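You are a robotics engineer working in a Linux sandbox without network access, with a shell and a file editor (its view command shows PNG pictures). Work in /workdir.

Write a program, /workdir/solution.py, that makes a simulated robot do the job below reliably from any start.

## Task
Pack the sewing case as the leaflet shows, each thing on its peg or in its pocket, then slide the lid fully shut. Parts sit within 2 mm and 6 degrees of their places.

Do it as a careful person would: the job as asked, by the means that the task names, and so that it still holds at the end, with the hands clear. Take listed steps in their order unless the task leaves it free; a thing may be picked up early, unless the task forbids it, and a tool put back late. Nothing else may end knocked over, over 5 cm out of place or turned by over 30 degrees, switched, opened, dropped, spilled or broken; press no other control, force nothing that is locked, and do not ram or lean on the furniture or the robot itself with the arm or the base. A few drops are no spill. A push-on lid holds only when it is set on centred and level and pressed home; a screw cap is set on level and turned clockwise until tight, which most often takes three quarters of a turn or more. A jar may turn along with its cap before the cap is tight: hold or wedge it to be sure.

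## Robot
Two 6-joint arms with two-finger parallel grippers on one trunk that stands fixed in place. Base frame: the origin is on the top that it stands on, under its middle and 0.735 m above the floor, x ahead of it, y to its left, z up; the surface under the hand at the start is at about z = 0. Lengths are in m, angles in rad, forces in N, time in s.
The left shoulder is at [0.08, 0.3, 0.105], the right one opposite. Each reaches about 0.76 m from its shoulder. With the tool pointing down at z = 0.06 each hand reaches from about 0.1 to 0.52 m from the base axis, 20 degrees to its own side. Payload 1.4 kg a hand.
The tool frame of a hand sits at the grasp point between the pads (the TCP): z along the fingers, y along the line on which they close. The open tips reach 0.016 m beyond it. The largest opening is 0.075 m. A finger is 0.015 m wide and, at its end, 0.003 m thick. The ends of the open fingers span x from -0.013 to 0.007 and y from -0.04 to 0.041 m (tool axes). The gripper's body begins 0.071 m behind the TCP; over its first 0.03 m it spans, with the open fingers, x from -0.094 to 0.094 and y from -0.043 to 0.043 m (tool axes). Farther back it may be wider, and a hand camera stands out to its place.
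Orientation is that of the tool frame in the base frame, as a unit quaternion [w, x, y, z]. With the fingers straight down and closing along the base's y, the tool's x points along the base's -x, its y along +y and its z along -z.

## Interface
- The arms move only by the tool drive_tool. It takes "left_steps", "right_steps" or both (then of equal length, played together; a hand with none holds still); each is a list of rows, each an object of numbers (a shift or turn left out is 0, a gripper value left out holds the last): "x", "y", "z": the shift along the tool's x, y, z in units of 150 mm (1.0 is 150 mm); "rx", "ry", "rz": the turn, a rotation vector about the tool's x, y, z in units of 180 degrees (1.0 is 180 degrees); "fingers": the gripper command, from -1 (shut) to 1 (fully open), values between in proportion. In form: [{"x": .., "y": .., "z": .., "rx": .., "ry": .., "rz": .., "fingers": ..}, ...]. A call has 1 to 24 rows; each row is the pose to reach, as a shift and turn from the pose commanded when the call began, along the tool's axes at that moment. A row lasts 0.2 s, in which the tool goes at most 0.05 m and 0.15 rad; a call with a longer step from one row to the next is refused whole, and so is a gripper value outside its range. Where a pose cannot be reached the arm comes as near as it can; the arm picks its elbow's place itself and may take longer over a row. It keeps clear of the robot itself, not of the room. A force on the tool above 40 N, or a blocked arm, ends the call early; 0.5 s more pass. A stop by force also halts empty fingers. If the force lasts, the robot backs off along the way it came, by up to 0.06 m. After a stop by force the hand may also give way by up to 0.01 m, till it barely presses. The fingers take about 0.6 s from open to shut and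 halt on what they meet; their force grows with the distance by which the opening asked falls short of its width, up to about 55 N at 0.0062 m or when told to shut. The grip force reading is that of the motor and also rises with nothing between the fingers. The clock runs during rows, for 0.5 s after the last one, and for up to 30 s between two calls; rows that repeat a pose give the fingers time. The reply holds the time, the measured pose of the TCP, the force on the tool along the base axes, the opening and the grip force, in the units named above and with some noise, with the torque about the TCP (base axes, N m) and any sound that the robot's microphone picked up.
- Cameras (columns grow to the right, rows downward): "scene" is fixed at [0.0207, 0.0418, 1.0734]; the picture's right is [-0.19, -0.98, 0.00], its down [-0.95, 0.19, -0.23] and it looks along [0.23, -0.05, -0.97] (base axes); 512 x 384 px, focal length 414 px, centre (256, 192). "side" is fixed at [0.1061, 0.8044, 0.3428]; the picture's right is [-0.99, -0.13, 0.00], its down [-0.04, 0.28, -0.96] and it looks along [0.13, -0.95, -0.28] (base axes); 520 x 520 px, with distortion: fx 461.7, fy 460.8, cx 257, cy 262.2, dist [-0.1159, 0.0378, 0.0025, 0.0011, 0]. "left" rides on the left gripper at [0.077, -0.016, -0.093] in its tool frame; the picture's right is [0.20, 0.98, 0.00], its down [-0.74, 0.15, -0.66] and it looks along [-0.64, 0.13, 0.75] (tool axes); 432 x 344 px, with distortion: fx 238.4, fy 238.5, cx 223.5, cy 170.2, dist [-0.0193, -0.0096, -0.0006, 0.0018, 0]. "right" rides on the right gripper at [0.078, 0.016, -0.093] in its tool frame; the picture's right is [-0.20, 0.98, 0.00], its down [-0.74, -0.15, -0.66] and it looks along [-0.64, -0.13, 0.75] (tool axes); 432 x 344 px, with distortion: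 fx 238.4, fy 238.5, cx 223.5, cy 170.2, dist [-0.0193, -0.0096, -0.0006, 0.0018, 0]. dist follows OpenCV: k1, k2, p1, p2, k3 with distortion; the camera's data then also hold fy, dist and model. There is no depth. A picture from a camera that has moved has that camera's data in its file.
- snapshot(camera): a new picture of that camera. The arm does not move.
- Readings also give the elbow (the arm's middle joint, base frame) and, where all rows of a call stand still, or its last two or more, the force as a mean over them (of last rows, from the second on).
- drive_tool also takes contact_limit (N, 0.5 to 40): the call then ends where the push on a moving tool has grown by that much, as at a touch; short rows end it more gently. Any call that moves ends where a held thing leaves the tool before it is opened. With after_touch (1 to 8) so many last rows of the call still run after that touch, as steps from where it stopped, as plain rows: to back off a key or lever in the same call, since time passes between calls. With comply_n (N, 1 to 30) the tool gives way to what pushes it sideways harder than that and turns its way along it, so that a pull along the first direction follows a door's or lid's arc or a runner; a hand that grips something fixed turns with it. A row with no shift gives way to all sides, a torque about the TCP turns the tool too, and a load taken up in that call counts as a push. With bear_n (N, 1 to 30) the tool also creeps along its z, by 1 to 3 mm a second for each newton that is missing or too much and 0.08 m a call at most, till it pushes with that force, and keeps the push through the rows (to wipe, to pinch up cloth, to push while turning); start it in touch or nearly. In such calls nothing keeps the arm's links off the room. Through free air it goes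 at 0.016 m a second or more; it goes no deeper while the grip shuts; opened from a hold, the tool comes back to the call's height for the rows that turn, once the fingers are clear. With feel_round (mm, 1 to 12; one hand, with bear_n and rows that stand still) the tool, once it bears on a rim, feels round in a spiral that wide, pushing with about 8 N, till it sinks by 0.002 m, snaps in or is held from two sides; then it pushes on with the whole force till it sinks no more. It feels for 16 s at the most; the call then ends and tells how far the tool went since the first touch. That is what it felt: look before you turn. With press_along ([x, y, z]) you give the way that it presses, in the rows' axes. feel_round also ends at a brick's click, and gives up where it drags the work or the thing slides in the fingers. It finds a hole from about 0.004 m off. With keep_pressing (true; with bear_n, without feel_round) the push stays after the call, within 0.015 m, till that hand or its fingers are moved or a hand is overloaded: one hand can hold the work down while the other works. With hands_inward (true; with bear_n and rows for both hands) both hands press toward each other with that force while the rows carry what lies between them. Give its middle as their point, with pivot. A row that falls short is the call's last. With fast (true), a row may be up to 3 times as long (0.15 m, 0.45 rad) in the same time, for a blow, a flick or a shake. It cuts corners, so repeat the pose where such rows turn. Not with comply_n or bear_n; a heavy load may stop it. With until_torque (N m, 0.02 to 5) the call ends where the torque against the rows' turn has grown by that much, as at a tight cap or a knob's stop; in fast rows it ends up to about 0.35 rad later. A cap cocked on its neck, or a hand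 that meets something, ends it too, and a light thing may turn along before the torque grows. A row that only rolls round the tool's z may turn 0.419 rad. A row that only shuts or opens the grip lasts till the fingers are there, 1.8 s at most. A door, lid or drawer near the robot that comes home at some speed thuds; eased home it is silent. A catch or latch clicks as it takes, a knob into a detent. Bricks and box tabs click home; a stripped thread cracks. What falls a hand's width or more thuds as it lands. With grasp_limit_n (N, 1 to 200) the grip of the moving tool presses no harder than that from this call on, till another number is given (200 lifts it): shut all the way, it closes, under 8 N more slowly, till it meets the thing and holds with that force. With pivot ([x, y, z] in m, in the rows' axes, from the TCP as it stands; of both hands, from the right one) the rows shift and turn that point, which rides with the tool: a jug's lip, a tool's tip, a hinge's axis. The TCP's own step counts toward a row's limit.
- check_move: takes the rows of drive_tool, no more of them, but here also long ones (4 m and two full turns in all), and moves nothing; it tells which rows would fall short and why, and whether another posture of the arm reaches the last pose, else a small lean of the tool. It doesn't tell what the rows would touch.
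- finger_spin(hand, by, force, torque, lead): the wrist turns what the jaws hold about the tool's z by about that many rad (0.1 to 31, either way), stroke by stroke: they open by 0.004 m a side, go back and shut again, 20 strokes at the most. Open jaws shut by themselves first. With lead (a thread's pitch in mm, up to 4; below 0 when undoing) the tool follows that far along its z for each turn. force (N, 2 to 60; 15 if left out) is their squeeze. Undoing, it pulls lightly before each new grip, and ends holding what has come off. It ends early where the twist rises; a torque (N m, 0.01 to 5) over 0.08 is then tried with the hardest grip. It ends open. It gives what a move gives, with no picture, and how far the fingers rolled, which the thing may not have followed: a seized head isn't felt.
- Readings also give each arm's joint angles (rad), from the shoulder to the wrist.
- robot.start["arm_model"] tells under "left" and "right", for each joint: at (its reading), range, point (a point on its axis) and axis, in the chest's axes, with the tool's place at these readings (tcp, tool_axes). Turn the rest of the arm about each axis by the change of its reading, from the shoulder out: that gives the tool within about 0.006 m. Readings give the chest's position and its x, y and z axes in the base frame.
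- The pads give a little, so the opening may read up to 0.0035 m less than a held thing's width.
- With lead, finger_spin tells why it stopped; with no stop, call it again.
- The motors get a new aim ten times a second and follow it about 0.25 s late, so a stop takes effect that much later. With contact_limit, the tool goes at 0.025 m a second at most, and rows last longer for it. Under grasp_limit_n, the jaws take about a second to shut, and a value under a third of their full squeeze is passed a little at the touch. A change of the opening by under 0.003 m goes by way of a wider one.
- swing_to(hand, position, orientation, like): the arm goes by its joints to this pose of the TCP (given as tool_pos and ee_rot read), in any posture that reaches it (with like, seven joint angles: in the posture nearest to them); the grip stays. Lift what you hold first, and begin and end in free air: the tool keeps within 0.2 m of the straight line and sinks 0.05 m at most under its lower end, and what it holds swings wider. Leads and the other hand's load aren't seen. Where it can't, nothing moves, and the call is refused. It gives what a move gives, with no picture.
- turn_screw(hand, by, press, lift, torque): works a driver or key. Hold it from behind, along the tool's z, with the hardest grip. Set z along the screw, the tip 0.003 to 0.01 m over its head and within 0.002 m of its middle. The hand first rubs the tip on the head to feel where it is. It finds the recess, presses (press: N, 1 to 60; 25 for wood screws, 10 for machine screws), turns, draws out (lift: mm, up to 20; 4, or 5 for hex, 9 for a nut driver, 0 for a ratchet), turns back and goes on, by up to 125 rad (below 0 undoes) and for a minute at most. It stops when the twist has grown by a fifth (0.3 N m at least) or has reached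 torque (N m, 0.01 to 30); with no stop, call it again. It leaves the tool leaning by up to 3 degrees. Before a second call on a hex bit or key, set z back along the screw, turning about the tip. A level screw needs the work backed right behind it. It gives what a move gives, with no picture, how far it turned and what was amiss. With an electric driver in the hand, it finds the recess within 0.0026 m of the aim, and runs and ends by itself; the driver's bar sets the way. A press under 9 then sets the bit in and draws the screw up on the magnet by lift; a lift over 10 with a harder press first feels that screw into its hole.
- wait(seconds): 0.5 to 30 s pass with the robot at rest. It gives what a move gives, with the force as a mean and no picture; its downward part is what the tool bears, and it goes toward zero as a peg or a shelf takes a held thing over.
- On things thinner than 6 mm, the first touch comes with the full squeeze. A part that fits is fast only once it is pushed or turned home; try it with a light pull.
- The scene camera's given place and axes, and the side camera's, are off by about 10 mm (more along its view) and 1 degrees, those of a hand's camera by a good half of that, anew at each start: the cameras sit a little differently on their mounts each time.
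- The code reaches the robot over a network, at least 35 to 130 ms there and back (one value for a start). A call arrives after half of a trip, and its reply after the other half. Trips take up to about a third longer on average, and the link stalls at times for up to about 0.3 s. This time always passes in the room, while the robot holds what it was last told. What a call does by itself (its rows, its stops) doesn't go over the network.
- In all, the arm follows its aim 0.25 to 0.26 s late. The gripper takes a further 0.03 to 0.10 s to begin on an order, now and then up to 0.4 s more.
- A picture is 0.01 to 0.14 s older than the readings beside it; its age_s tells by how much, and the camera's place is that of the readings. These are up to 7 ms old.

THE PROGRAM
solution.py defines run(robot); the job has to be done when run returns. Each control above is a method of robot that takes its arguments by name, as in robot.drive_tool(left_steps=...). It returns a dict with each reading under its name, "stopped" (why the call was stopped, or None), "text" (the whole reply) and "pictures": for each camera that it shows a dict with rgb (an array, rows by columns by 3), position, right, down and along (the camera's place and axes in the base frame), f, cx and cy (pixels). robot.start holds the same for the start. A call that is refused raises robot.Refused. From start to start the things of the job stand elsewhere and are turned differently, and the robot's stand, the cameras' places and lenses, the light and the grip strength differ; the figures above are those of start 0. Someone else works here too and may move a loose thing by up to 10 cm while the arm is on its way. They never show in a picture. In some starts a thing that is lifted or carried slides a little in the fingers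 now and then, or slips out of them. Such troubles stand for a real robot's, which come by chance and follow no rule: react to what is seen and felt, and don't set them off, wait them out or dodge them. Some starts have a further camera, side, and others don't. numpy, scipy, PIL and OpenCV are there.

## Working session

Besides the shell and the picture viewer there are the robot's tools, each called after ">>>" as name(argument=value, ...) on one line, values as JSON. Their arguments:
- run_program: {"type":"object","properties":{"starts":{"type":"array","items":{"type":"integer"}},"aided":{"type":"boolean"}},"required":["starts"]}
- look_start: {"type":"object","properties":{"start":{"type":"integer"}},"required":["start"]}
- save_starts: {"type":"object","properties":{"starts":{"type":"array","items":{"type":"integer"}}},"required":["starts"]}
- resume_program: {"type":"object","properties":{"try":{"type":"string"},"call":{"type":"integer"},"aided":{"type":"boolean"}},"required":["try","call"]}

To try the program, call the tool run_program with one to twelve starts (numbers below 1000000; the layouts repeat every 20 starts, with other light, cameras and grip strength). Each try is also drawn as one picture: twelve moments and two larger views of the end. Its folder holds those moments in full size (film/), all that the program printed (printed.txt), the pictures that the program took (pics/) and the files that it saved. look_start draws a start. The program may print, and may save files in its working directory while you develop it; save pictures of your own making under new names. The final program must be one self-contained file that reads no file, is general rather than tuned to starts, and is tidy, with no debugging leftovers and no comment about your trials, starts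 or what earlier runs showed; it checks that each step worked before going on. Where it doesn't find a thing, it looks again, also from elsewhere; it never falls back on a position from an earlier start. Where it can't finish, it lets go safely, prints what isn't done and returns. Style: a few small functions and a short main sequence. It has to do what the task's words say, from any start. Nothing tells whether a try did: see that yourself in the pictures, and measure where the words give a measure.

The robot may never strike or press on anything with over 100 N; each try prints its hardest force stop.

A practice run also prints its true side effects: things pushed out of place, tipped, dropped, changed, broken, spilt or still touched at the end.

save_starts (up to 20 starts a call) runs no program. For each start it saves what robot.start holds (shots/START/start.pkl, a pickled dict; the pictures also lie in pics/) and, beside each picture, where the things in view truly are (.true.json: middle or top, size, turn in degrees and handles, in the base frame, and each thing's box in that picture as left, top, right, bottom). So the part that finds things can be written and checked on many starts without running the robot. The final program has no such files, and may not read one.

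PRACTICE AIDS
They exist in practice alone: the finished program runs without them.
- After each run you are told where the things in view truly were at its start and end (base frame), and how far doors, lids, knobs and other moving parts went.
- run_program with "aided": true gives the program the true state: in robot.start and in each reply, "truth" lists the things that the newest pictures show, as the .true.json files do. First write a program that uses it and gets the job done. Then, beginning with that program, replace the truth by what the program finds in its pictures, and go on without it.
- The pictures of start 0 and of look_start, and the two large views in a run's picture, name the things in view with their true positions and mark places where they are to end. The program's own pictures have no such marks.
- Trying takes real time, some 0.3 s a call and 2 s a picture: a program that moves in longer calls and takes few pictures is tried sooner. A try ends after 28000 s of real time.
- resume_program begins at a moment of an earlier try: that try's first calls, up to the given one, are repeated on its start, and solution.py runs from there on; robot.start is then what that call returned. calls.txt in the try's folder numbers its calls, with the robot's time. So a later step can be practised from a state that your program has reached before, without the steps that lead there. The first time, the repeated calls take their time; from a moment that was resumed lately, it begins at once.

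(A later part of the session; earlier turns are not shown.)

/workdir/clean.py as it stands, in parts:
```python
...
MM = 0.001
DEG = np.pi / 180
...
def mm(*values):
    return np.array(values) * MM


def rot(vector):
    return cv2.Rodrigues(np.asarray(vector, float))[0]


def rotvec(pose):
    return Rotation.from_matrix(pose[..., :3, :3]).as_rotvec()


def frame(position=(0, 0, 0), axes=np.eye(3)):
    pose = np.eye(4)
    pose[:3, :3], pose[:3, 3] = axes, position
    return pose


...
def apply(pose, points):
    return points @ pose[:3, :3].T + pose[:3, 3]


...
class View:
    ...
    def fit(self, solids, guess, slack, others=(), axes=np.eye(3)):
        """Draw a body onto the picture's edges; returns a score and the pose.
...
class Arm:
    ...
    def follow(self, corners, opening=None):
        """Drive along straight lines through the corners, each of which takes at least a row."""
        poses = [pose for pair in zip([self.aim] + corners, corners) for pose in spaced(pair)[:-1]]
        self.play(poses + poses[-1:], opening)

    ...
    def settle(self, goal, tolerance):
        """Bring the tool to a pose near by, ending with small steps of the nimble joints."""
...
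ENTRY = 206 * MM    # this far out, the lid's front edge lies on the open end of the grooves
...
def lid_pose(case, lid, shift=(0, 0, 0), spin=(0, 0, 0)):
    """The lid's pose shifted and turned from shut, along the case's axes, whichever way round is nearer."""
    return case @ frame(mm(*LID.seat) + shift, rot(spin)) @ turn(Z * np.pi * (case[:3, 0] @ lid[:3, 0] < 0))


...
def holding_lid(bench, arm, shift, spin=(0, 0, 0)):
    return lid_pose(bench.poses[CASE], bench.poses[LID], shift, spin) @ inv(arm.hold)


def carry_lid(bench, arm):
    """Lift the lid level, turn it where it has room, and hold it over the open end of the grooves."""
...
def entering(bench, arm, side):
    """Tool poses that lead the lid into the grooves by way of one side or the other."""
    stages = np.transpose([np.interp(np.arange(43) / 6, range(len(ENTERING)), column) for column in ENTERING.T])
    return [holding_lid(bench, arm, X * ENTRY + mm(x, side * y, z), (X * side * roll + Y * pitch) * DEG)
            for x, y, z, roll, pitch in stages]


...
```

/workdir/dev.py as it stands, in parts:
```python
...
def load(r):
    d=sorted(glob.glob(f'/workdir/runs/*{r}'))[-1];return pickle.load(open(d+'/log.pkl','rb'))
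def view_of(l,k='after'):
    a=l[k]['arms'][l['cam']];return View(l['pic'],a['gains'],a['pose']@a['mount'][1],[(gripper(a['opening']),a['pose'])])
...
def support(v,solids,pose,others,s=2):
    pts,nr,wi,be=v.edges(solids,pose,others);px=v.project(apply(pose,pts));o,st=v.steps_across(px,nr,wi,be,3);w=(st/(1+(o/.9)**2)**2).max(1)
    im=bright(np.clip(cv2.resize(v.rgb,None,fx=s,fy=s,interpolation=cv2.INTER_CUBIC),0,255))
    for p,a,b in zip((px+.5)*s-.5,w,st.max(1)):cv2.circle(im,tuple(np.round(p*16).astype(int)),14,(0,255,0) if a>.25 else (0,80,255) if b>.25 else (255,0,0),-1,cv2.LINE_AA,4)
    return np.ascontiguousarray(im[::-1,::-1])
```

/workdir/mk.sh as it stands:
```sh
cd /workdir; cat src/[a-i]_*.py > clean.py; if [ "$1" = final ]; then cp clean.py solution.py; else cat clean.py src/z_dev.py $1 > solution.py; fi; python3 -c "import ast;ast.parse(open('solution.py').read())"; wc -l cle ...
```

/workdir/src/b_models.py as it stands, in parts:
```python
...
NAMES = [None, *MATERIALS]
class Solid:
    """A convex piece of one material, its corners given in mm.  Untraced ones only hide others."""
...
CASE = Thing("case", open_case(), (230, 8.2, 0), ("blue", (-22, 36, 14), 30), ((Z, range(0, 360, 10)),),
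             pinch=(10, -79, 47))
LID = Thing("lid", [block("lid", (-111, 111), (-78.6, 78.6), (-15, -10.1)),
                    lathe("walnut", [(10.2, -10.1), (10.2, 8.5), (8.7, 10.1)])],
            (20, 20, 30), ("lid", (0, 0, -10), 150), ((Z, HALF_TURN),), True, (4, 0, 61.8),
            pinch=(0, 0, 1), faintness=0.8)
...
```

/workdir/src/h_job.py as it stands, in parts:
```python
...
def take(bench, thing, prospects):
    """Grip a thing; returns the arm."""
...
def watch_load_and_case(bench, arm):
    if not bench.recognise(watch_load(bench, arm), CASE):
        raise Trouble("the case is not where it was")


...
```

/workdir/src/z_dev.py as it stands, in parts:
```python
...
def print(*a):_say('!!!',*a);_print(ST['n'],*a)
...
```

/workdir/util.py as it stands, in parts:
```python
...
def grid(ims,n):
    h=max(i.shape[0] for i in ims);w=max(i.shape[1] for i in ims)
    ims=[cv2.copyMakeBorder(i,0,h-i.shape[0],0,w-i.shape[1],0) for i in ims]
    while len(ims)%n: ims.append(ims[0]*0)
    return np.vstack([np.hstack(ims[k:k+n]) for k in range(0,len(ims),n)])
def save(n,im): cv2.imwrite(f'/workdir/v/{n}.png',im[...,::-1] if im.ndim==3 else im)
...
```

View /workdir/runs/014_start20/film.png

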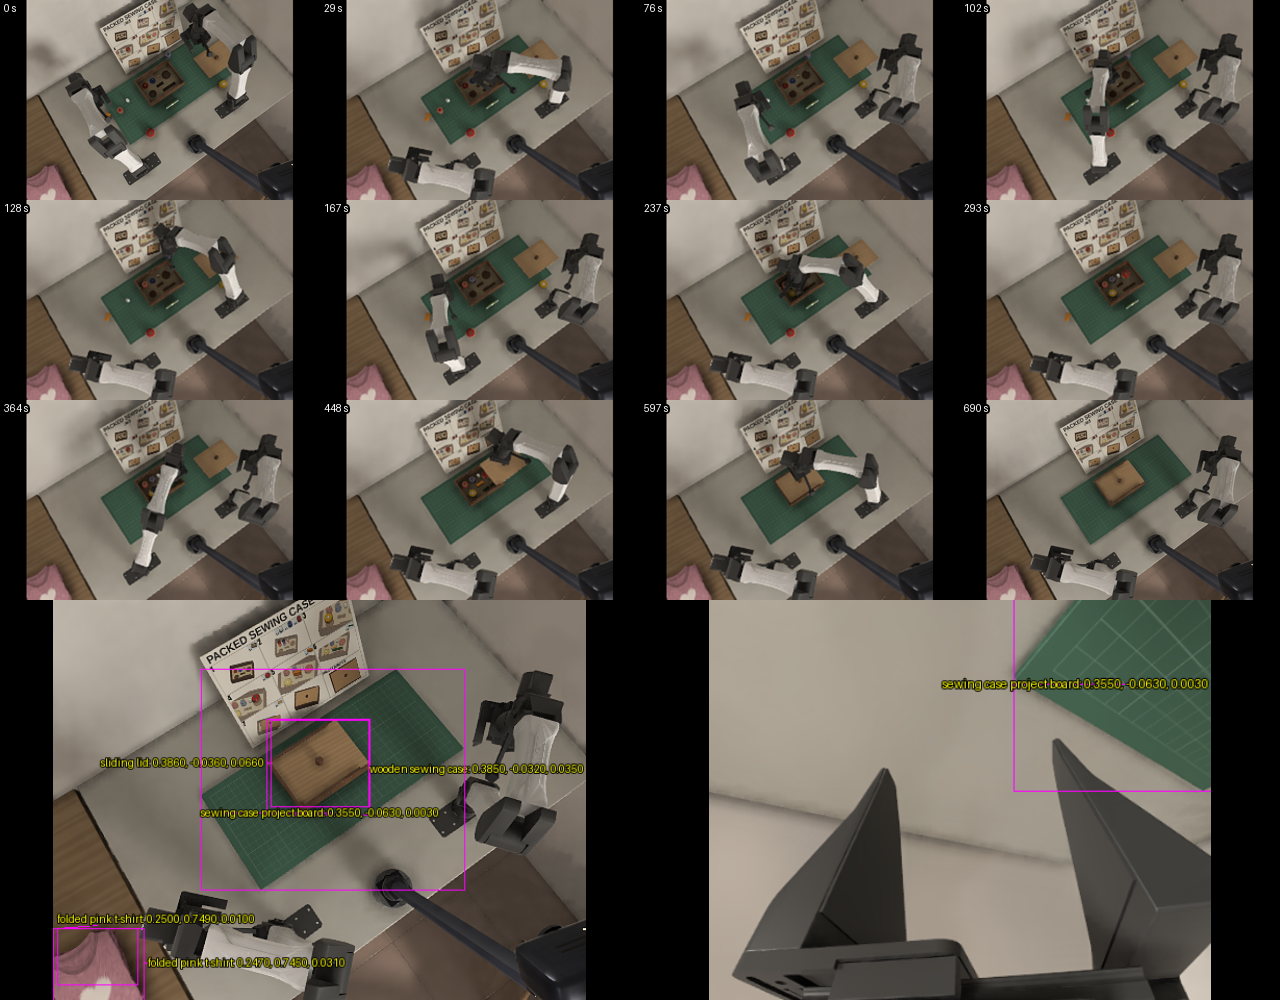

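```bash
cd /workdir && cat runs/014_start20/trace.txt | cut -c1-150 | sed -n 90,150p; cat show.py dev.py; cat src/c_*.py
```

```text
 78   spot case False 0.51 [396.5 -25.7   3.2] h-89 t0.7
 78   track case True 0.51 [398.  -26.4   3.5] h-89 t1.2
 78   track lid True 0.67 [ 399.9 -185.6   66.1] h91 t0.4
 79  grip right [ 398.3 -185.7   76. ] h-179 t10.0 open 36
 86     miss [ 7.3 -1.   1.2] [-0.  -1.   0.3] F [-3.3, -3.0, -1.2]
 87     miss [15.8  0.7  2.5] [-0.5 -2.5 -0.1] F [-2.7, -6.7, -1.0]
 91 pic 16 right
 91   track case False 0.24 [398.  -26.4   3.5] h-89 t1.2
 91  shut False gap 156.4
 91 cal [-1.8  1.5 -1.8  1.3 -0.1 -1.5] [ 1.5 -0.  -0.1 -4.1  1.1  2.6] [396.5 -25.7   3.2] h-89 t0.7
 92  grip right [ 398.3 -185.7   76. ] h-179 t10.0 open 36
 94 pic 17 right
 94   track case False 0.18 [396.5 -25.7   3.2] h-89 t0.7
 94   track case False 0.18 [396.5 -25.7   3.2] h-89 t0.7
 94   track lid False 0.17 [ 399.9 -185.6   66.1] h91 t0.4
 94   spot lid False 0.69 [ 399.9 -185.6   66.1] h91 t0.4
 94   track lid False 0.17 [ 399.9 -185.6   66.1] h91 t0.4
 94 locate lid
 97 pic 18 right
 97   track case False 0.26 [396.5 -25.7   3.2] h-89 t0.7
 97   track case False 0.26 [396.5 -25.7   3.2] h-89 t0.7
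 97   spot lid False 0.33 [ 399.9 -185.6   66.1] h91 t0.4
 99 pic 19 scene
102 pic 20 right
102   track case False 0.33 [396.5 -25.7   3.2] h-89 t0.7
102   track case False 0.33 [396.5 -25.7   3.2] h-89 t0.7
102   spot lid True 0.51 [410.2 -28.   63.3] h92 t3.2
103  grip right [407.1 -28.1  72.8] h-178 t20.0 open 36
105 pic 21 right
105   track case False 0.39 [396.5 -25.7   3.2] h-89 t0.7
105   track case False 0.39 [396.5 -25.7   3.2] h-89 t0.7
105   track lid True 0.63 [397.9 -28.5  69. ] h92 t0.2
106  grip right [394.8 -28.6  78.4] h-178 t20.0 open 36
113     miss [15.1  0.4 -0.2] [-0.4 -2.2 -0.4] F [-2.8, -4.5, -1.3]
117 pic 22 right
117   track case True 0.68 [399.5 -22.6   3.6] h-89 t0.6
117   track lid True 0.67 [399.2 -30.4  66.7] h91 t0.3
117  shut False gap 4.4
117 cal [-1.8  1.5 -1.8  1.3 -0.2 -1.5] [ 1.5 -0.  -0.1 -4.1  1.1  2.8] [399.6 -22.3   3.9] h-89 t0.6
118  grip right [396.1 -30.4  76.2] h-179 t20.0 open 36
120 pic 23 right
120   track case True 0.67 [401.9 -20.9   4. ] h-89 t0.1
120   track lid True 0.61 [396.3 -28.1  69.2] h91 t0.5
121  grip right [393.2 -28.1  78.6] h-179 t20.0 open 36
126     miss [17.8 -0.8  0.2] [-1.  -2.5 -0.4] F [-1.9, -5.6, -0.4]
130 pic 24 right
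130   track case True 0.62 [399.5 -24.5   5. ] h-89 t0.2
130   track lid True 0.68 [399.1 -30.5  67.8] h91 t0.2
130  shut False gap 2.1
130 cal [-1.7  1.6 -1.8  1.3 -0.1 -1.4] [ 1.5 -0.  -0.2 -4.   1.1  2.8] [399.6 -24.8   5.3] h-89 t0.1
131  grip right [396.  -30.5  77.2] h-179 t20.0 open 36
133 pic 25 right
133   track case True 0.69 [402.3 -21.9   4.6] h-88 t0.7
133   track lid True 0.63 [396.7 -28.4  69.6] h91 t0.6
134  grip right [393.6 -28.5  79. ] h-179 t20.0 open 36
139     miss [17.  -0.3  0.2] [-0.7 -2.9 -0.4] F [-0.9, -6.1, -1.9]
143 pic 26 right
143   track case True 0.63 [399.7 -23.1   4.1] h-89 t0.4
143   track lid True 0.69 [399.2 -30.5  67.5] h91 t0.2
143  shut False gap 3.8
143 cal [-1.6  1.5 -1.7  1.3 -0.1 -1.3] [ 1.4 -0.1 -0.1 -4.   1.   2.6] [399.3 -23.6   4.4] h-89 t0.3
# show.py run scale cols idx...
from dev import *
L=load(sys.argv[1])['log'];s=float(sys.argv[2]);ims=[]
for i in [j for a in sys.argv[4:] for j in (range(int(a.split('-')[0]),int(a.split('-')[-1])+1))]:
    l=L[i]
    if l['cam']=='scene':im=cv2.resize(l['pic']['rgb'],(864,688))
    else:im=draw(view_of(l),bench_of(l['after']).others(None),2)
    ims.append(label(cv2.resize(im,None,fx=s/2,fy=s/2,interpolation=cv2.INTER_AREA),i))
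save('a',grid(ims,int(sys.argv[3])))
from util import *
import os,time
for f in sorted(glob.glob('/workdir/src/[a-i]_*.py')):exec(compile(open(f).read(),f,'exec'))
TN={'case':'wooden sewing case','lid':'sliding lid','red reel':'red cotton reel','blue reel':'blue cotton reel','thimble':'china thimble','tape':'round pocket tape','pincushion':'tomato pincushion','wax':'beeswax block','needle case':'green needle case'}
ALL=[CASE,LID]+PARTS;BY={t.name:t for t in ALL}
def draw(v,bodies,s=2,box=None,flip=True):
    im=bright(np.clip(cv2.resize(v.rgb,None,fx=s,fy=s,interpolation=cv2.INTER_CUBIC),0,255));c=v.size*s/2
    for k,(S,T) in enumerate(bodies):
        P=v.edges(S,T,bodies[:k]+bodies[k+1:],3.0 if s>1 else 5)[0]
        uv=(v.project(apply(T,P))+0.5)*s-0.5
        for p in uv:cv2.circle(im,tuple(np.round(p*16).astype(int)),10,[(0,255,255),(255,0,255),(255,255,0)][k%3],-1,cv2.LINE_AA,4)
        if k==0 and len(uv):c=uv.mean(0)
    if box: im=cv2.getRectSubPix(im,(box,box),tuple(map(float,c)))
    return np.ascontiguousarray(im[::-1,::-1] if flip else im)
def readpose(r,h):
    w,x,y,z=r[h+'_ee_rot'];return frame(r[h+'_tool_pos'],Rotation.from_quat([x,y,z,w]).as_matrix())
def load(r):
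    d=sorted(glob.glob(f'/workdir/runs/*{r}'))[-1];return pickle.load(open(d+'/log.pkl','rb'))
def view_of(l,k='after'):
    a=l[k]['arms'][l['cam']];return View(l['pic'],a['gains'],a['pose']@a['mount'][1],[(gripper(a['opening']),a['pose'])])
def bench_of(st):
    s=start(0);b=Bench.__new__(Bench);b.arms=[];b.poses={BY[n]:p.copy() for n,p in st['poses'].items()};b.mat=st['mat'];b.scene_error=st['err'];b.clear_for=lambda a=None:0;b.packed=[];b.sightings=[];b.models={t:t for t in ALL}
    for n in st.get('packed',[]):b.poses[BY[n]]=0;b.note_packed(BY[n])
    for h,x in st['arms'].items():
        a=Arm.__new__(Arm);a.name=h;a.chain=Chain(s['arm_model'][h],s['chest position']);a.chain.error=x.get('error',np.zeros(6));T=a.order=a.chain.reading(x['pose'])
        a.reply={h+'_tool_pos':T[:3,3],h+'_ee_rot':np.roll(Rotation.from_matrix(T[:3,:3]).as_quat(),1),h+'_grip_width':x['opening']}
        a.can_travel=lambda c:True;a.load=BY.get(x['load']);a.hold=x['hold'];a.mount=x['mount'];a.gains=x['gains'];b.arms.append(a)
    b.busy=[a for a in b.arms if a.name in st['busy']];return b
def support(v,solids,pose,others,s=2):
    pts,nr,wi,be=v.edges(solids,pose,others);px=v.project(apply(pose,pts));o,st=v.steps_across(px,nr,wi,be,3);w=(st/(1+(o/.9)**2)**2).max(1)
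    im=bright(np.clip(cv2.resize(v.rgb,None,fx=s,fy=s,interpolation=cv2.INTER_CUBIC),0,255))
    for p,a,b in zip((px+.5)*s-.5,w,st.max(1)):cv2.circle(im,tuple(np.round(p*16).astype(int)),14,(0,255,0) if a>.25 else (0,80,255) if b>.25 else (255,0,0),-1,cv2.LINE_AA,4)
    return np.ascontiguousarray(im[::-1,::-1])


# ---------------------------------------------------------------- fitting models to pictures

def colour_code(rgb):
    """Log brightness and two log colour ratios, which shade hardly changes."""
    r, g, b = np.moveaxis(np.log(np.maximum(rgb, 0) + 6.0), -1, 0)
    return np.stack([(r + g + b) / 3, r - g, b - g], -1)


def likeness(code, material):
    """How much colours look like a material, from 0 to 1."""
    pale, full, tolerance, brightness = MATERIALS[NAMES[material]]
    span, offset = np.subtract(full, pale), code[..., 1:] - pale
    offset = offset - np.clip(offset @ span / (span @ span), 0, 1)[..., None] * span
    shade = code[..., 0] - np.clip(code[..., 0], *brightness)
    return 1 / (1 + ((offset ** 2).sum(-1) / tolerance ** 2 + (shade / 0.25) ** 2) / 3) ** 2


def white_balance(picture):
    """Gains that make the bright, nearly grey parts of a picture grey."""
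    code = colour_code(cv2.blur(np.asarray(picture["rgb"], np.float32), (3, 3))).reshape(-1, 3)
    grey = code[norm(code[:, 1:] - [0.05, -0.07], axis=1) < 0.2]
    _, red, blue = np.median(grey[grey[:, 0] >= np.median(grey[:, 0])], axis=0)
    return np.exp([-red, 0, -blue])


def in_front(corners, near=0.012):
    """The corners of that part of a convex solid which lies in front of the camera."""
    front = corners[:, 2] > near
    if front.all() or len(corners) > 16:
        return corners[front]
    a, b = corners[front][:, None], corners[~front][None]
    cuts = a + (b - a) * (a[..., 2:] - near) / (a[..., 2:] - b[..., 2:])
    return np.vstack([corners[front], cuts.reshape(-1, 3)])


def materials_of(solids):
    return np.array([solid.material if solid else 0 for solid in solids.ravel()], int).reshape(solids.shape)


def consensus(slopes, drift, reach, offsets, strengths):
    """The change of pose, in units of its slack, that lays most model edges on edges of the picture."""
    steps = np.random.default_rng(0).normal(size=(1 + (reach > 5) * 4 * reach, 6))
    steps *= np.linspace(0, 1, len(steps))[:, None] * np.minimum(1, 0.6 * reach / (steps @ slopes.T).std(1))[:, None]
    slopes, offsets, strengths = np.float32(slopes), np.float32(offsets.T[:, None]), np.float32(strengths.T[:, None])
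    squares = (slopes[:, :, None] * slopes[:, None]).reshape(-1, 36)
    for tolerance in np.float32(np.geomspace(min(reach / 3, 5), max(0.9, reach / 10), 7)):
        misses = offsets - np.float32(steps) @ slopes.T
        votes = strengths / (1 + (misses / tolerance) ** 2) ** 2
        votes *= votes == votes.max(0)
        merit = votes.sum((0, 2)) - ((drift + steps) ** 2).sum(1)
        stiffness = (votes.sum(0) @ squares).reshape(-1, 6, 6) + np.eye(6)
        steps += np.linalg.solve(stiffness, ((votes * misses).sum(0) @ slopes - drift - steps)[..., None])[..., 0]
    return max(0, merit.max() / len(slopes)), steps[merit.argmax()]


class View:
    """A picture freed of lens distortion and colour cast.  A body is a pair (solids, pose)."""

    def __init__(self, picture, gains, pose=None, blockers=()):
        self.focal = np.array([picture["f"], picture.get("fy", picture["f"])])
        self.centre = np.array([picture["cx"], picture["cy"]]) - 0.5
        self.rgb = np.asarray(picture["rgb"], np.float32) * np.float32(gains)
        self.size = np.array(self.rgb.shape[1::-1])
        self.lens = np.diag([*self.focal, 1.0])
        self.lens[:2, 2] = self.centre
        if picture.get("dist") is not None:
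            maps = cv2.initUndistortRectifyMap(self.lens, np.asarray(picture["dist"], float), None, self.lens,
                                               self.rgb.shape[1::-1], cv2.CV_32FC1)
            self.rgb = cv2.remap(self.rgb, *maps, cv2.INTER_CUBIC, borderMode=cv2.BORDER_REPLICATE)
        if pose is None:
            axes = np.array([picture["right"], picture["down"], picture["along"]]).T
            pose = frame(picture["position"], rot(rotvec(axes)))
        self.pose, self.back, self.blockers = pose, inv(pose), list(blockers)
        self.code, self.maps = colour_code(cv2.GaussianBlur(self.rgb, (0, 0), 0.6)), {}

    def flatten(self, local):
        return local[..., :2] / np.maximum(local[..., 2:], MM) * self.focal + self.centre

    def project(self, points):
        return self.flatten(apply(self.back, points))

    def rays(self, pixels):
        return np.concatenate([(pixels - self.centre) / self.focal, np.ones_like(pixels[..., :1])], -1)

    def shows(self, pixels, border=3):
        return ((pixels >= border) & (pixels <= self.size - 1 - border)).all(-1)

    def sample(self, pixels, material=None):
        """The colours at an array of pixels, or their likeness to a material."""
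        if material and material not in self.maps:
            self.maps[material] = likeness(self.code, material).astype(np.float32)
        return cv2.remap(self.maps.get(material, self.rgb), pixels.astype(np.float32), None,
                         cv2.INTER_LINEAR, borderMode=cv2.BORDER_REPLICATE)

    def cast(self, bodies, pixels):
        """The solid that each pixel should show (or None), and its depth."""
        rays = self.rays(pixels).astype(np.float32)
        depth, seen = np.full(len(rays), np.inf), np.full(len(rays), None)
        for solids, pose in [*bodies, *self.blockers]:
            local = self.back @ pose
            back = inv(local).astype(np.float32)
            for solid in solids:
                corners = self.flatten(in_front(apply(local, solid.corners)))
                low, high = corners.min(0, initial=np.inf), corners.max(0, initial=-np.inf)
                near = np.flatnonzero(((pixels >= low) & (pixels <= high)).all(1))
                if len(near):
                    slope = rays[near] @ (solid.planes[:, :3] @ back[:3, :3]).T + np.float32(1e-12)
                    cross = -(solid.planes @ back[:, 3]) / slope
                    enter = np.where(slope < 0, cross, 0).max(1)
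                    hit = (enter < np.where(slope > 0, cross, np.inf).min(1)) & (enter < depth[near])
                    depth[near[hit]], seen[near[hit]] = enter[hit], solid
        return seen, depth

    def match(self, solids, pose, shifts, others=()):
        """Shift a body to where its colours suit the picture best; returns a score and the pose."""
        corners = in_front(apply(self.back @ pose, np.vstack([solid.corners for solid in solids])))
        box = np.clip(self.flatten(corners), 0, self.size - 1)
        if len(box) < 3 or np.ptp(box, axis=0).min() < 2:
            return 0.0, pose
        margin = 0.2 * np.ptp(box, axis=0).min() + 1
        pixels = lattice(*np.linspace(box.min(0) - margin, box.max(0) + margin, 30).T).reshape(-1, 2)
        pixels = pixels[self.shows(pixels, 0)]
        seen, depth = self.cast([(solids, pose), *others], pixels)
        own, around = np.array([solid in solids and solid.traced for solid in seen]), np.isinf(depth)
        if own.sum() < 20:
            return 0.0, pose
        depth[around] = depth[own][cdist(pixels[around], pixels[own]).argmin(1)]
        points = np.float32(self.rays(pixels) * depth[:, None]) + np.float32(shifts @ self.pose[:3, :3])[:, None]
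        moved = cv2.perspectiveTransform(points, np.c_[self.lens, np.zeros(3)])
        labels = materials_of(seen) * own
        materials, counts = np.unique(labels[own], return_counts=True)
        scores = []
        for material, count in zip(materials, counts):
            signs = (labels == material) / count - around * 0.7 / max(around.sum(), count)
            scores.append(self.sample(moved, material) @ signs)
        scores = np.average(scores, axis=0, weights=counts ** 0.3)
        return scores.max(), frame(shifts[scores.argmax()]) @ pose

    def outline(self, solid, pose, spacing):
        """Points along a solid's silhouette, with the outward normals in the picture."""
        corners = in_front(apply(self.back @ pose, solid.corners))
        if len(corners) < 3:
            return np.zeros((0, 3)), np.zeros((0, 2))
        order = cv2.convexHull(self.flatten(corners).astype(np.float32), returnPoints=False)[:, 0]
        ring = corners[np.r_[order, order[0]]]
        steps = np.diff(self.flatten(ring), axis=0)
        run = np.r_[0, np.cumsum(norm(steps, axis=1))]
        marks = np.arange(spacing / 2, run[-1], spacing)
        side = np.searchsorted(run, marks) - 1
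        share = ((marks - run[side]) / np.diff(run)[side])[:, None]
        a, b = (1 - share) / ring[side, 2:], share / ring[side + 1, 2:]
        points = (a * ring[side] + b * ring[side + 1]) / (a + b)
        keep = self.shows(self.flatten(points))
        return apply(self.pose, points[keep]), unit(steps[side[keep]][:, ::-1] * [1, -1])

    def edges(self, solids, pose, others=(), spacing=2.5):
        """A body's visible edges: points in its frame, normals, materials within and beyond."""
        traced = [solid for solid in solids if solid.traced]
        lines = [self.outline(solid, pose, spacing) for solid in traced]
        owner = np.repeat(np.array(traced), [len(points) for points, _ in lines])
        points, normals = (np.concatenate(column) for column in zip(*lines))
        probes = self.project(points) + np.array([-1.6, -0.3, 0.5, 1.6])[:, None, None] * normals
        seen = self.cast([(solids, pose), *others], probes.reshape(-1, 2))[0].reshape(4, -1)
        deep, within, beyond, far = materials_of(seen)
        keep = (seen[1] == owner) & (deep == within) & (beyond == far) & (within != beyond)
        beyond = beyond * np.array([solid in solids for solid in seen[2]], bool)
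        return apply(inv(pose), points[keep]), normals[keep], within[keep], beyond[keep]

    def steps_across(self, pixels, normals, within, beyond, reach):
        """The three likeliest edges on a line across each expected one: offsets and strengths."""
        line = pixels[:, None] + np.arange(-reach - 2, reach + 3)[:, None] * normals[:, None]
        along = (normals[:, ::-1] * [1, -1])[:, None]
        rgb = sum(self.sample(line + k * along) for k in range(-2, 3)) / 5
        change = rgb[:, 3:-1] - rgb[:, 1:-3]
        slope = norm(change - 0.5 * change.mean(-1, keepdims=True), axis=-1)
        strength = np.tanh(slope / ((rgb[:, 4:] + rgb[:, :-4]).mean(-1) / 2 + 15) / 0.08) ** 2
        code = colour_code(rgb)
        for material in set(within) | set(beyond) - {0}:
            rows = within == material
            like = likeness(code[rows], material)
            strength[rows] *= (0.5 + 0.5 * like[:, :-4]) * (1 - 0.5 * like[:, 4:])
            rows = beyond == material
            strength[rows] *= 0.6 + 0.4 * likeness(code[rows, 4:], material)
        left, mid, right = slope[:, :-2], slope[:, 1:-1], slope[:, 2:]
        strength = strength[:, 1:-1] * ((mid >= left) & (mid > right))
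        offsets = np.clip((right - left) / (2 * (2 * mid - left - right) + 1e-6), -0.5, 0.5)
        best = np.argsort(-strength, axis=1)[:, :3]
        return np.take_along_axis(offsets, best, 1) + best - (reach - 1), np.take_along_axis(strength, best, 1)

    def fit(self, solids, guess, slack, others=(), axes=np.eye(3)):
        """Draw a body onto the picture's edges; returns a score and the pose.

        The slack tells how far off the guess may be, in mm along and degrees about the axes."""
        pose, score = guess, 0.0
        spring = np.kron(np.eye(2), axes.T) / (np.repeat([MM, DEG], 3) * slack)[:, None]
        for reach in (26, 16, 8, 5, 3) if slack[0] >= 10 else (12, 8, 5, 3):
            points, normals, within, beyond = self.edges(solids, pose, others)
            if len(points) < 12:
                return 0.0, guess
            local = apply(self.back @ pose, points)
            pull = normals * self.focal / local[:, 2:]
            pull = np.c_[pull, -(pull * local[:, :2]).sum(1) / local[:, 2]] @ self.back[:3, :3]
            slopes = np.c_[pull, np.cross(points @ pose[:3, :3].T, pull)] @ inv(spring)
            drift = spring @ np.r_[pose[:3, 3] - guess[:3, 3], rotvec(pose @ inv(guess))]
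            score, step = consensus(slopes, drift, reach,
                                    *self.steps_across(self.flatten(local), normals, within, beyond, reach))
            step = inv(spring) @ step
            pose = frame(pose[:3, 3] + step[:3], rot(step[3:]) @ pose[:3, :3])
        return score, pose
```

```bash
cd /workdir && python3 show.py 014_start20 1 3 1 2 3 13 14 16
```

```text
(no output)
```

View /workdir/v/a.png

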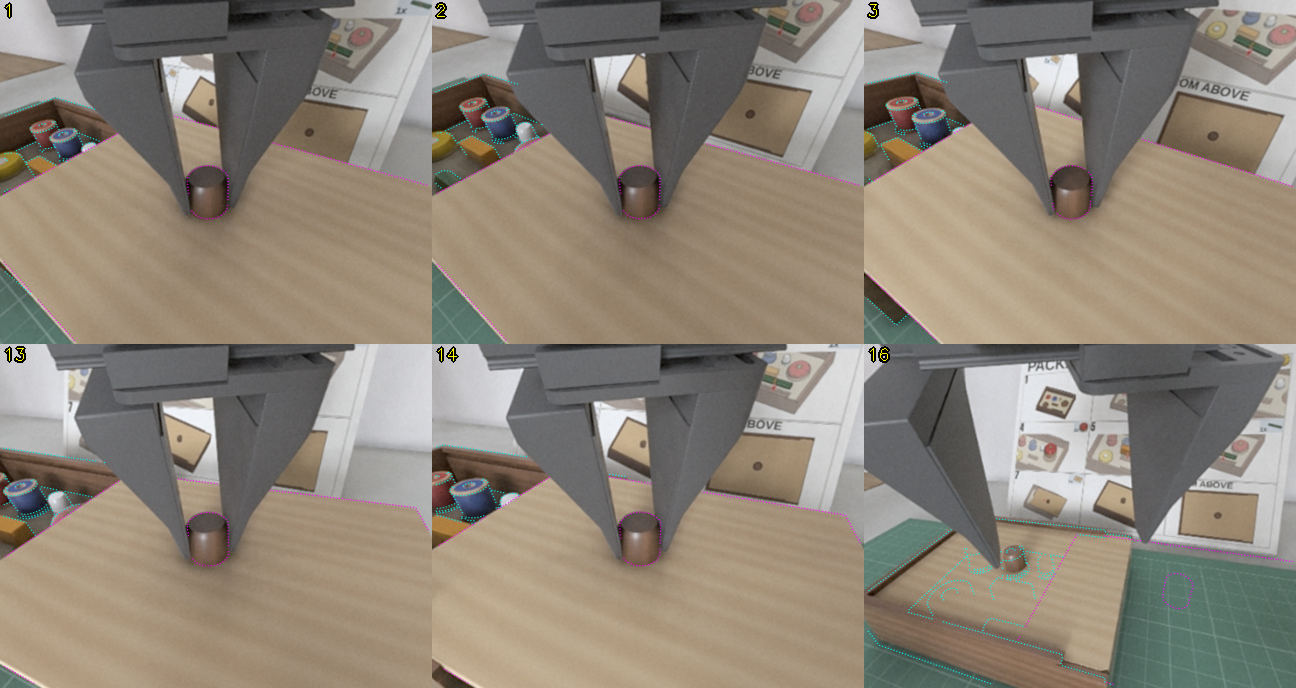

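```bash
cd /workdir && cat > t.py <<'E'
from dev import *
np.set_printoptions(precision=1,suppress=True)
for r,idx in (('014_start20',[1,2,3,4,12,13,14,15,22,23,24,25,26]),('013_start20',range(44,60))):
  L=load(r)['log']
  for i in idx:
    if i>=len(L):break
    l=L[i];t=l['truth'];c=t['wooden sewing case'];d=t['sliding lid']
    if i==1:print(d)
    P=l['after']['poses'];E=inv(P['case'])@P['lid']
    R=rot(Z*c['turn']*DEG) if 'turn' in c else rot(Z*c['turned']*DEG)
    tr=R.T@(np.array(d['middle'])-c['middle'])*1000+[0,0,29]
    if tr[2]>50:print(i,'true',tr,'err',apply(E,mm(0,0,-2.4))*1000-tr,'case rot',rotvec(inv(frame(axes=R))@P['case'])/DEG)
E
python3 t.py 2>&1 | tail -40
```

```text
{'name': 'sliding lid', 'centre': [0.387, -0.247, 0.094], 'size': [0.222, 0.157, 0.025], 'yaw': 91.0, 'tilt': 1, 'foot_top_z': [0.079, 0.11]}
Traceback (most recent call last):
  File "/workdir/t.py", line 10, in <module>
    R=rot(Z*c['turn']*DEG) if 'turn' in c else rot(Z*c['turned']*DEG)
                                                     ~^^^^^^^^^^
KeyError: 'turned'
```

```bash
cd /workdir && sed -i "s/R=rot.*/R=rot(Z*c['yaw']*DEG)/; s/'middle'/'centre'/g" t.py && python3 t.py 2>&1 | tail -40
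```

```text
{'name': 'sliding lid', 'centre': [0.387, -0.247, 0.094], 'size': [0.222, 0.157, 0.025], 'yaw': 91.0, 'tilt': 1, 'foot_top_z': [0.079, 0.11]}
1 true [214.   2.  88.] err [ 3.8 -0.2 -1.3] case rot [-0.1 -1.4  1.7]
2 true [208.  -7.  81.] err [ 3.   0.1 -3.5] case rot [ 0.  -1.6  1.8]
3 true [171.   4.  66.] err [ 2.2 -0.9 -0.1] case rot [-0.1 -0.5  1.9]
4 true [170.   4.  64.] err [ 2.5 -1.2 -2.6] case rot [-0.6 -1.4  1.3]
12 true [210.   2.  85.] err [ 1.4  3.1 -1.2] case rot [ 0.1 -0.8  1. ]
13 true [208. -12.  79.] err [ 2.5  0.1 -1.2] case rot [-0.1 -1.2  1.7]
14 true [159.  -0.  60.] err [ 3.8 -1.2  0.8] case rot [ 0.1 -0.9  1.8]
15 true [158.  -0.  59.] err [ 2.3 -1.4 -1.7] case rot [-0.5 -1.   1. ]
22 true [ 4.  1. 60.] err [ 4.6 -1.7  0.4] case rot [-0.1 -0.6  1.1]
23 true [ 4.  1. 60.] err [ 2.9 -6.8  2.8] case rot [-0.1  0.1  1.1]
24 true [ 4.  1. 60.] err [ 1.8 -1.6  0.1] case rot [ 0.  -0.1  1. ]
25 true [ 4.  1. 60.] err [ 2.  -7.5  2.6] case rot [-0.6  0.3  1.7]
26 true [ 4.  1. 60.] err [ 3.2 -1.3  0.6] case rot [-0.1 -0.3  1.2]
44 true [214.   1.  87.] err [ 1.9 -2.7  1. ] case rot [-0.4 -0.5  2.1]
45 true [209.  -3.  75.] err [ 4.4 -0.3 -0.3] case rot [-0.4 -1.2  1.6]
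46 true [206.  -5.  76.] err [ 3.8 -0.5 -0.9] case rot [-0.5 -1.1  1.8]
47 true [193.   1.  67.] err [ 2.4 -1.9 -0.1] case rot [-0.5 -0.4  2.1]
51 true [209.   2.  83.] err [ 2.9 -0.8  1.2] case rot [-0.  -0.6  1.9]
52 true [208.  -3.  74.] err [ 3.3 -0.9 -0.4] case rot [ 0.1 -0.8  1.8]
53 true [192.   2.  68.] err [ 2.7 -2.  -0.3] case rot [-0.3 -0.3  1.9]
57 true [211.   1.  84.] err [ 2.9 -0.7 -0.6] case rot [-0.4 -0.7  1.5]
58 true [207.  -4.  76.] err [ 3.5 -0.7 -0.8] case rot [-0.2 -0.7  1.5]
59 true [192.   1.  68.] err [ 2.  -1.6  0. ] case rot [-0.2  0.1  1.8]
```

```bash
cd /workdir && python3 show.py 014_start20 1.6 2 22 23 24 15
```

```text
(no output)
```

View /workdir/v/a.png

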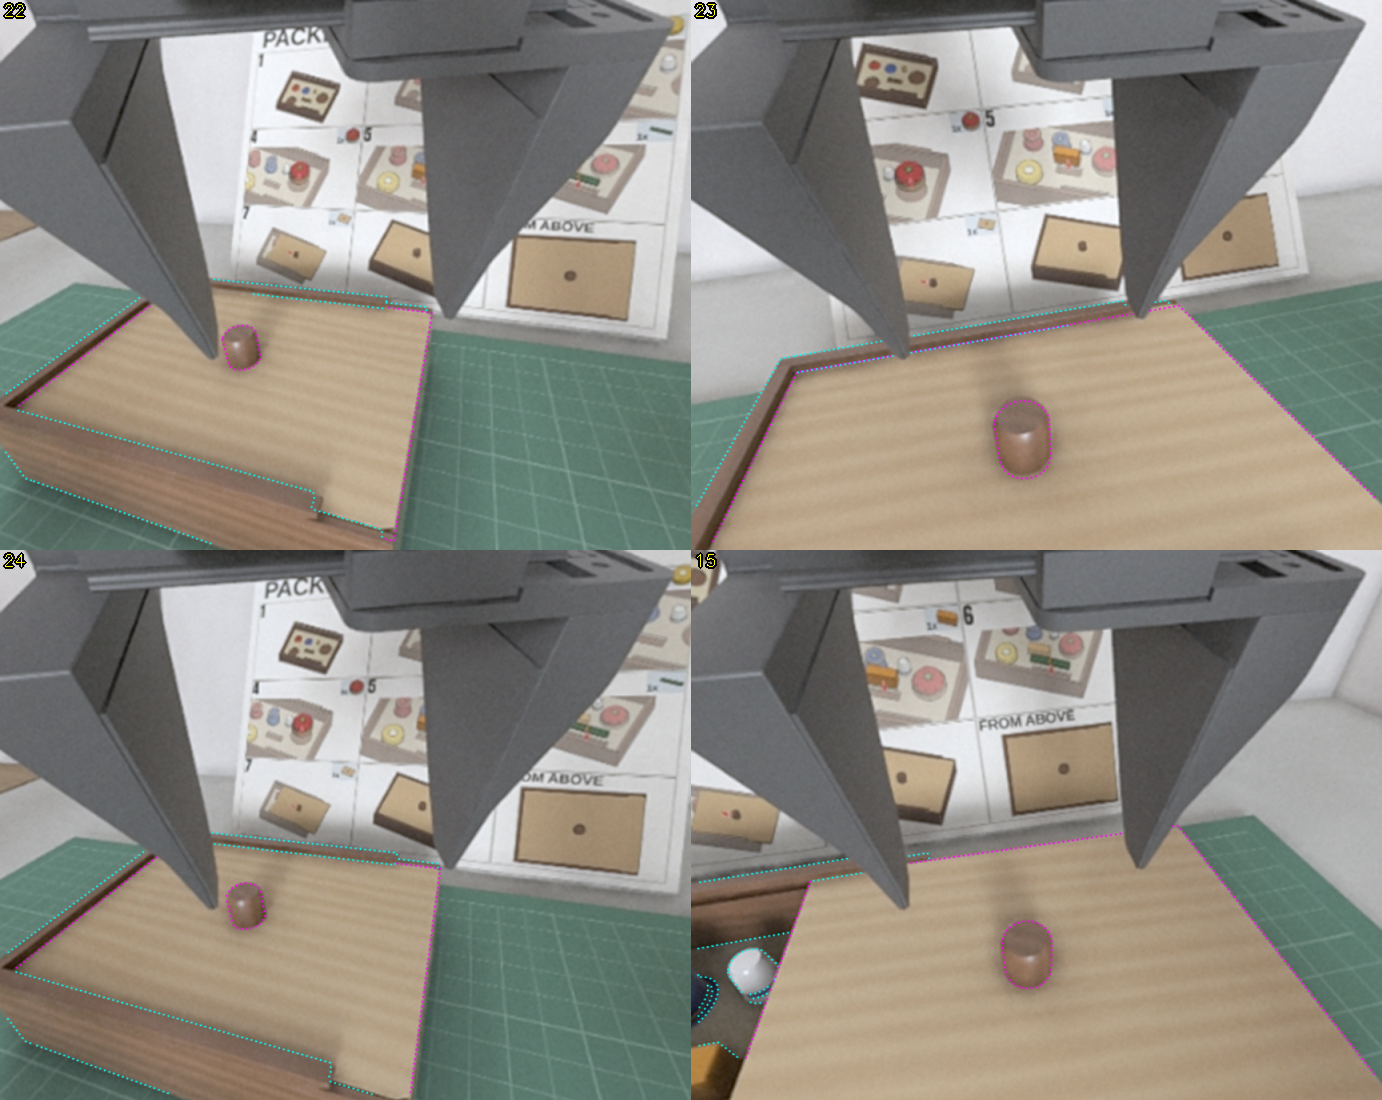

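```bash
cd /workdir && cat > t.py <<'E'
from dev import *
np.set_printoptions(precision=1,suppress=True)
L=load('014_start20')['log']
def joint(g):return CASE.solids+[Solid(NAMES[s.material],s.corners/MM+LID.seat+X*g) for s in LID.solids]
ims=[]
for i in (9,16,18,20,22,23,24,25):
    l=L[i];v=view_of(l);P=l['after']['poses'];out=[]
    for g in (-2,0,2,4,7):
        s,T=v.fit(joint(g),P['case'],(10,10,5,3,3,5));out.append(s*100)
        if g==0:
            T0=T;ims.append(support(v,joint(0),T,[]))
    lid=lid_pose(T0,T0)
    s1,A=v.fit(LID.solids,lid,(4,.3,.3,.2,.2,.2),[(CASE.solids,T0)],T0[:3,:3])
    s2,B=v.fit(CASE.solids,T0,(4,.3,.3,.2,.2,.2),[(LID.solids,lid)],T0[:3,:3])
    print(i,np.array(out),(inv(T0)@A)[:3,3]*1000-LID.seat,(inv(T0)@B)[:3,3]*1000,'%.2f %.2f'%(s1,s2))
save('a',grid([ims[k] for k in (1,3,4,5)],2))
E
python3 t.py 2>&1 | tail -40
```

```text
9 [32.7 30.7 31.3 32.8 32.1] [0.1 0.  0. ] [ 0.1 -0.   0.1] 0.16 0.41
16 [48.1 53.4 47.4 52.8 51.5] [-0.1  0.   0. ] [ 0.2  0.  -0. ] 0.81 0.55
18 [49.2 47.7 41.5 40.5 42.9] [-1.7  0.1 -0. ] [ 0.1 -0.  -0. ] 0.49 0.56
20 [52.3 56.5 53.2 52.3 54.9] [-0.   0.   0.1] [ 0.3  0.  -0. ] 0.81 0.58
22 [49.2 54.2 48.1 53.  52.4] [-0.1 -0.   0. ] [ 0.2  0.  -0. ] 0.81 0.56
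23 [65.4 66.6 58.7 58.8 58.6] [-0.1 -0.1  0. ] [ 0.1  0.1 -0. ] 0.74 0.69
24 [42.2 51.1 51.3 48.5 47.2] [ 0.2 -0.   0.1] [-0.1  0.  -0.1] 0.76 0.53
25 [67.3 67.9 61.5 60.1 58.4] [-0.1 -0.1  0. ] [0.1 0.  0. ] 0.75 0.71
```

View /workdir/v/a.png

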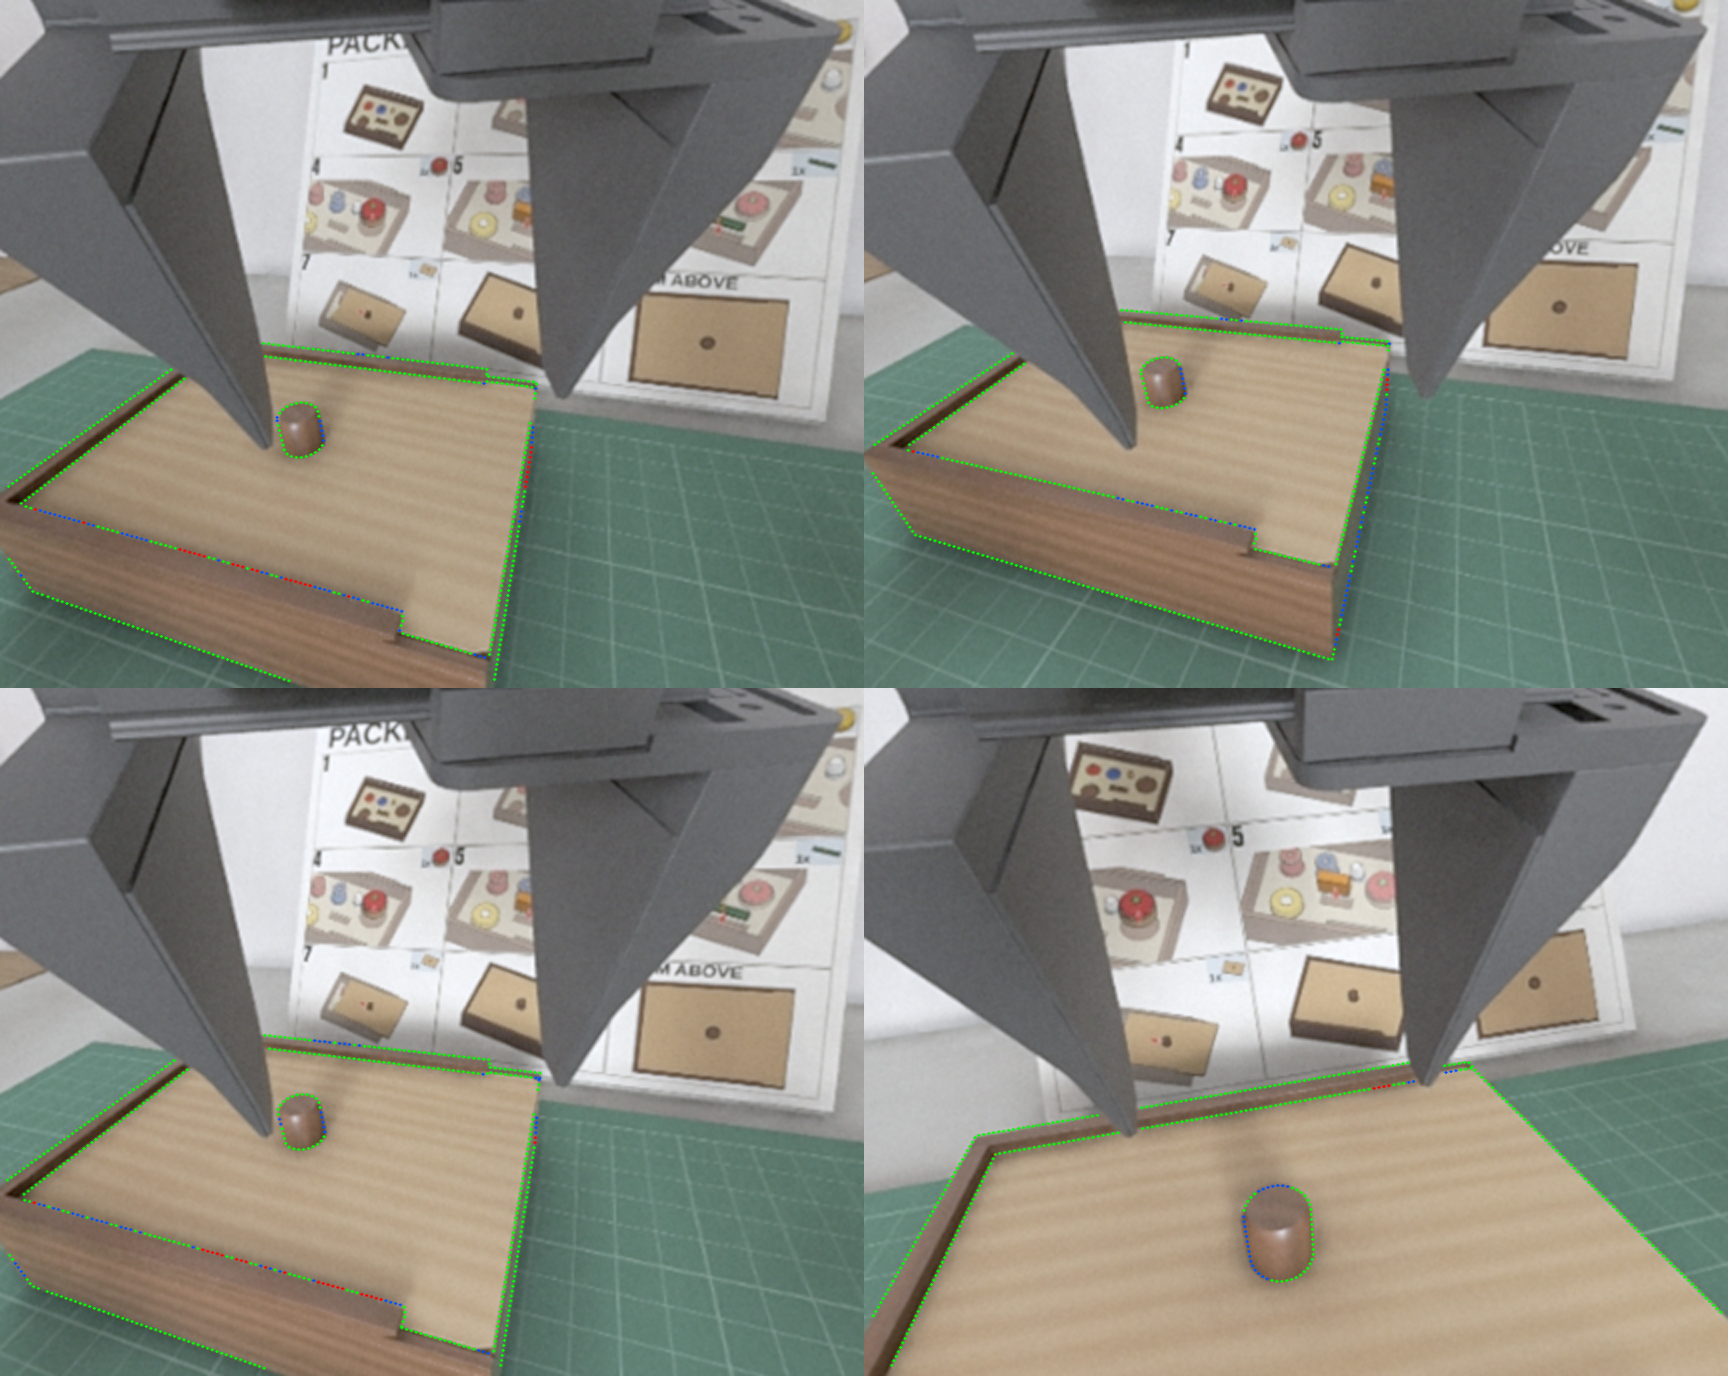

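```bash
cd /workdir && cat ed.py && cat > x1.py <<'E'
def start_lid(bench):
    arm = take(bench, LID, entry_prospects)
    carry_lid(bench, arm)
    for side in (1, -1):
        arm.settle(entering(bench, arm, side)[0], 3 * MM)
        watch_load_and_case(bench, arm)
        poses = entering(bench, arm, side)
        for k in range(7):
            arm.follow(poses[6*k:6*k+7]);watch_load_and_case(bench, arm)
        arm.follow([holding_lid(bench, arm, [ENTRY, 0, 6 * MM])])
    raise SystemError('done')
E
python3 res.py 013_start20 lid x1.py
```

```text
def sub(f,*pairs):
    import glob
    p=glob.glob(f'/workdir/src/{f}*.py')[0];s=open(p).read()
    for a,b in zip(pairs[::2],pairs[1::2]):
        assert s.count(a)==1,(s.count(a),a);s=s.replace(a,b)
    open(p,'w').write(s)
def redef(f,name,text):
    "replace a def (top level or method) by text"
    import glob,ast
    p=glob.glob(f'/workdir/src/{f}*.py')[0];s=open(p).read();L=s.split('\n')
    n=[x for x in ast.walk(ast.parse(s)) if isinstance(x,ast.FunctionDef) and x.name==name];assert len(n)==1,name
    L[n[0].lineno-1:n[0].end_lineno]=text.strip('\n').split('\n');open(p,'w').write('\n'.join(L))
1502 clean.py
call 262
```

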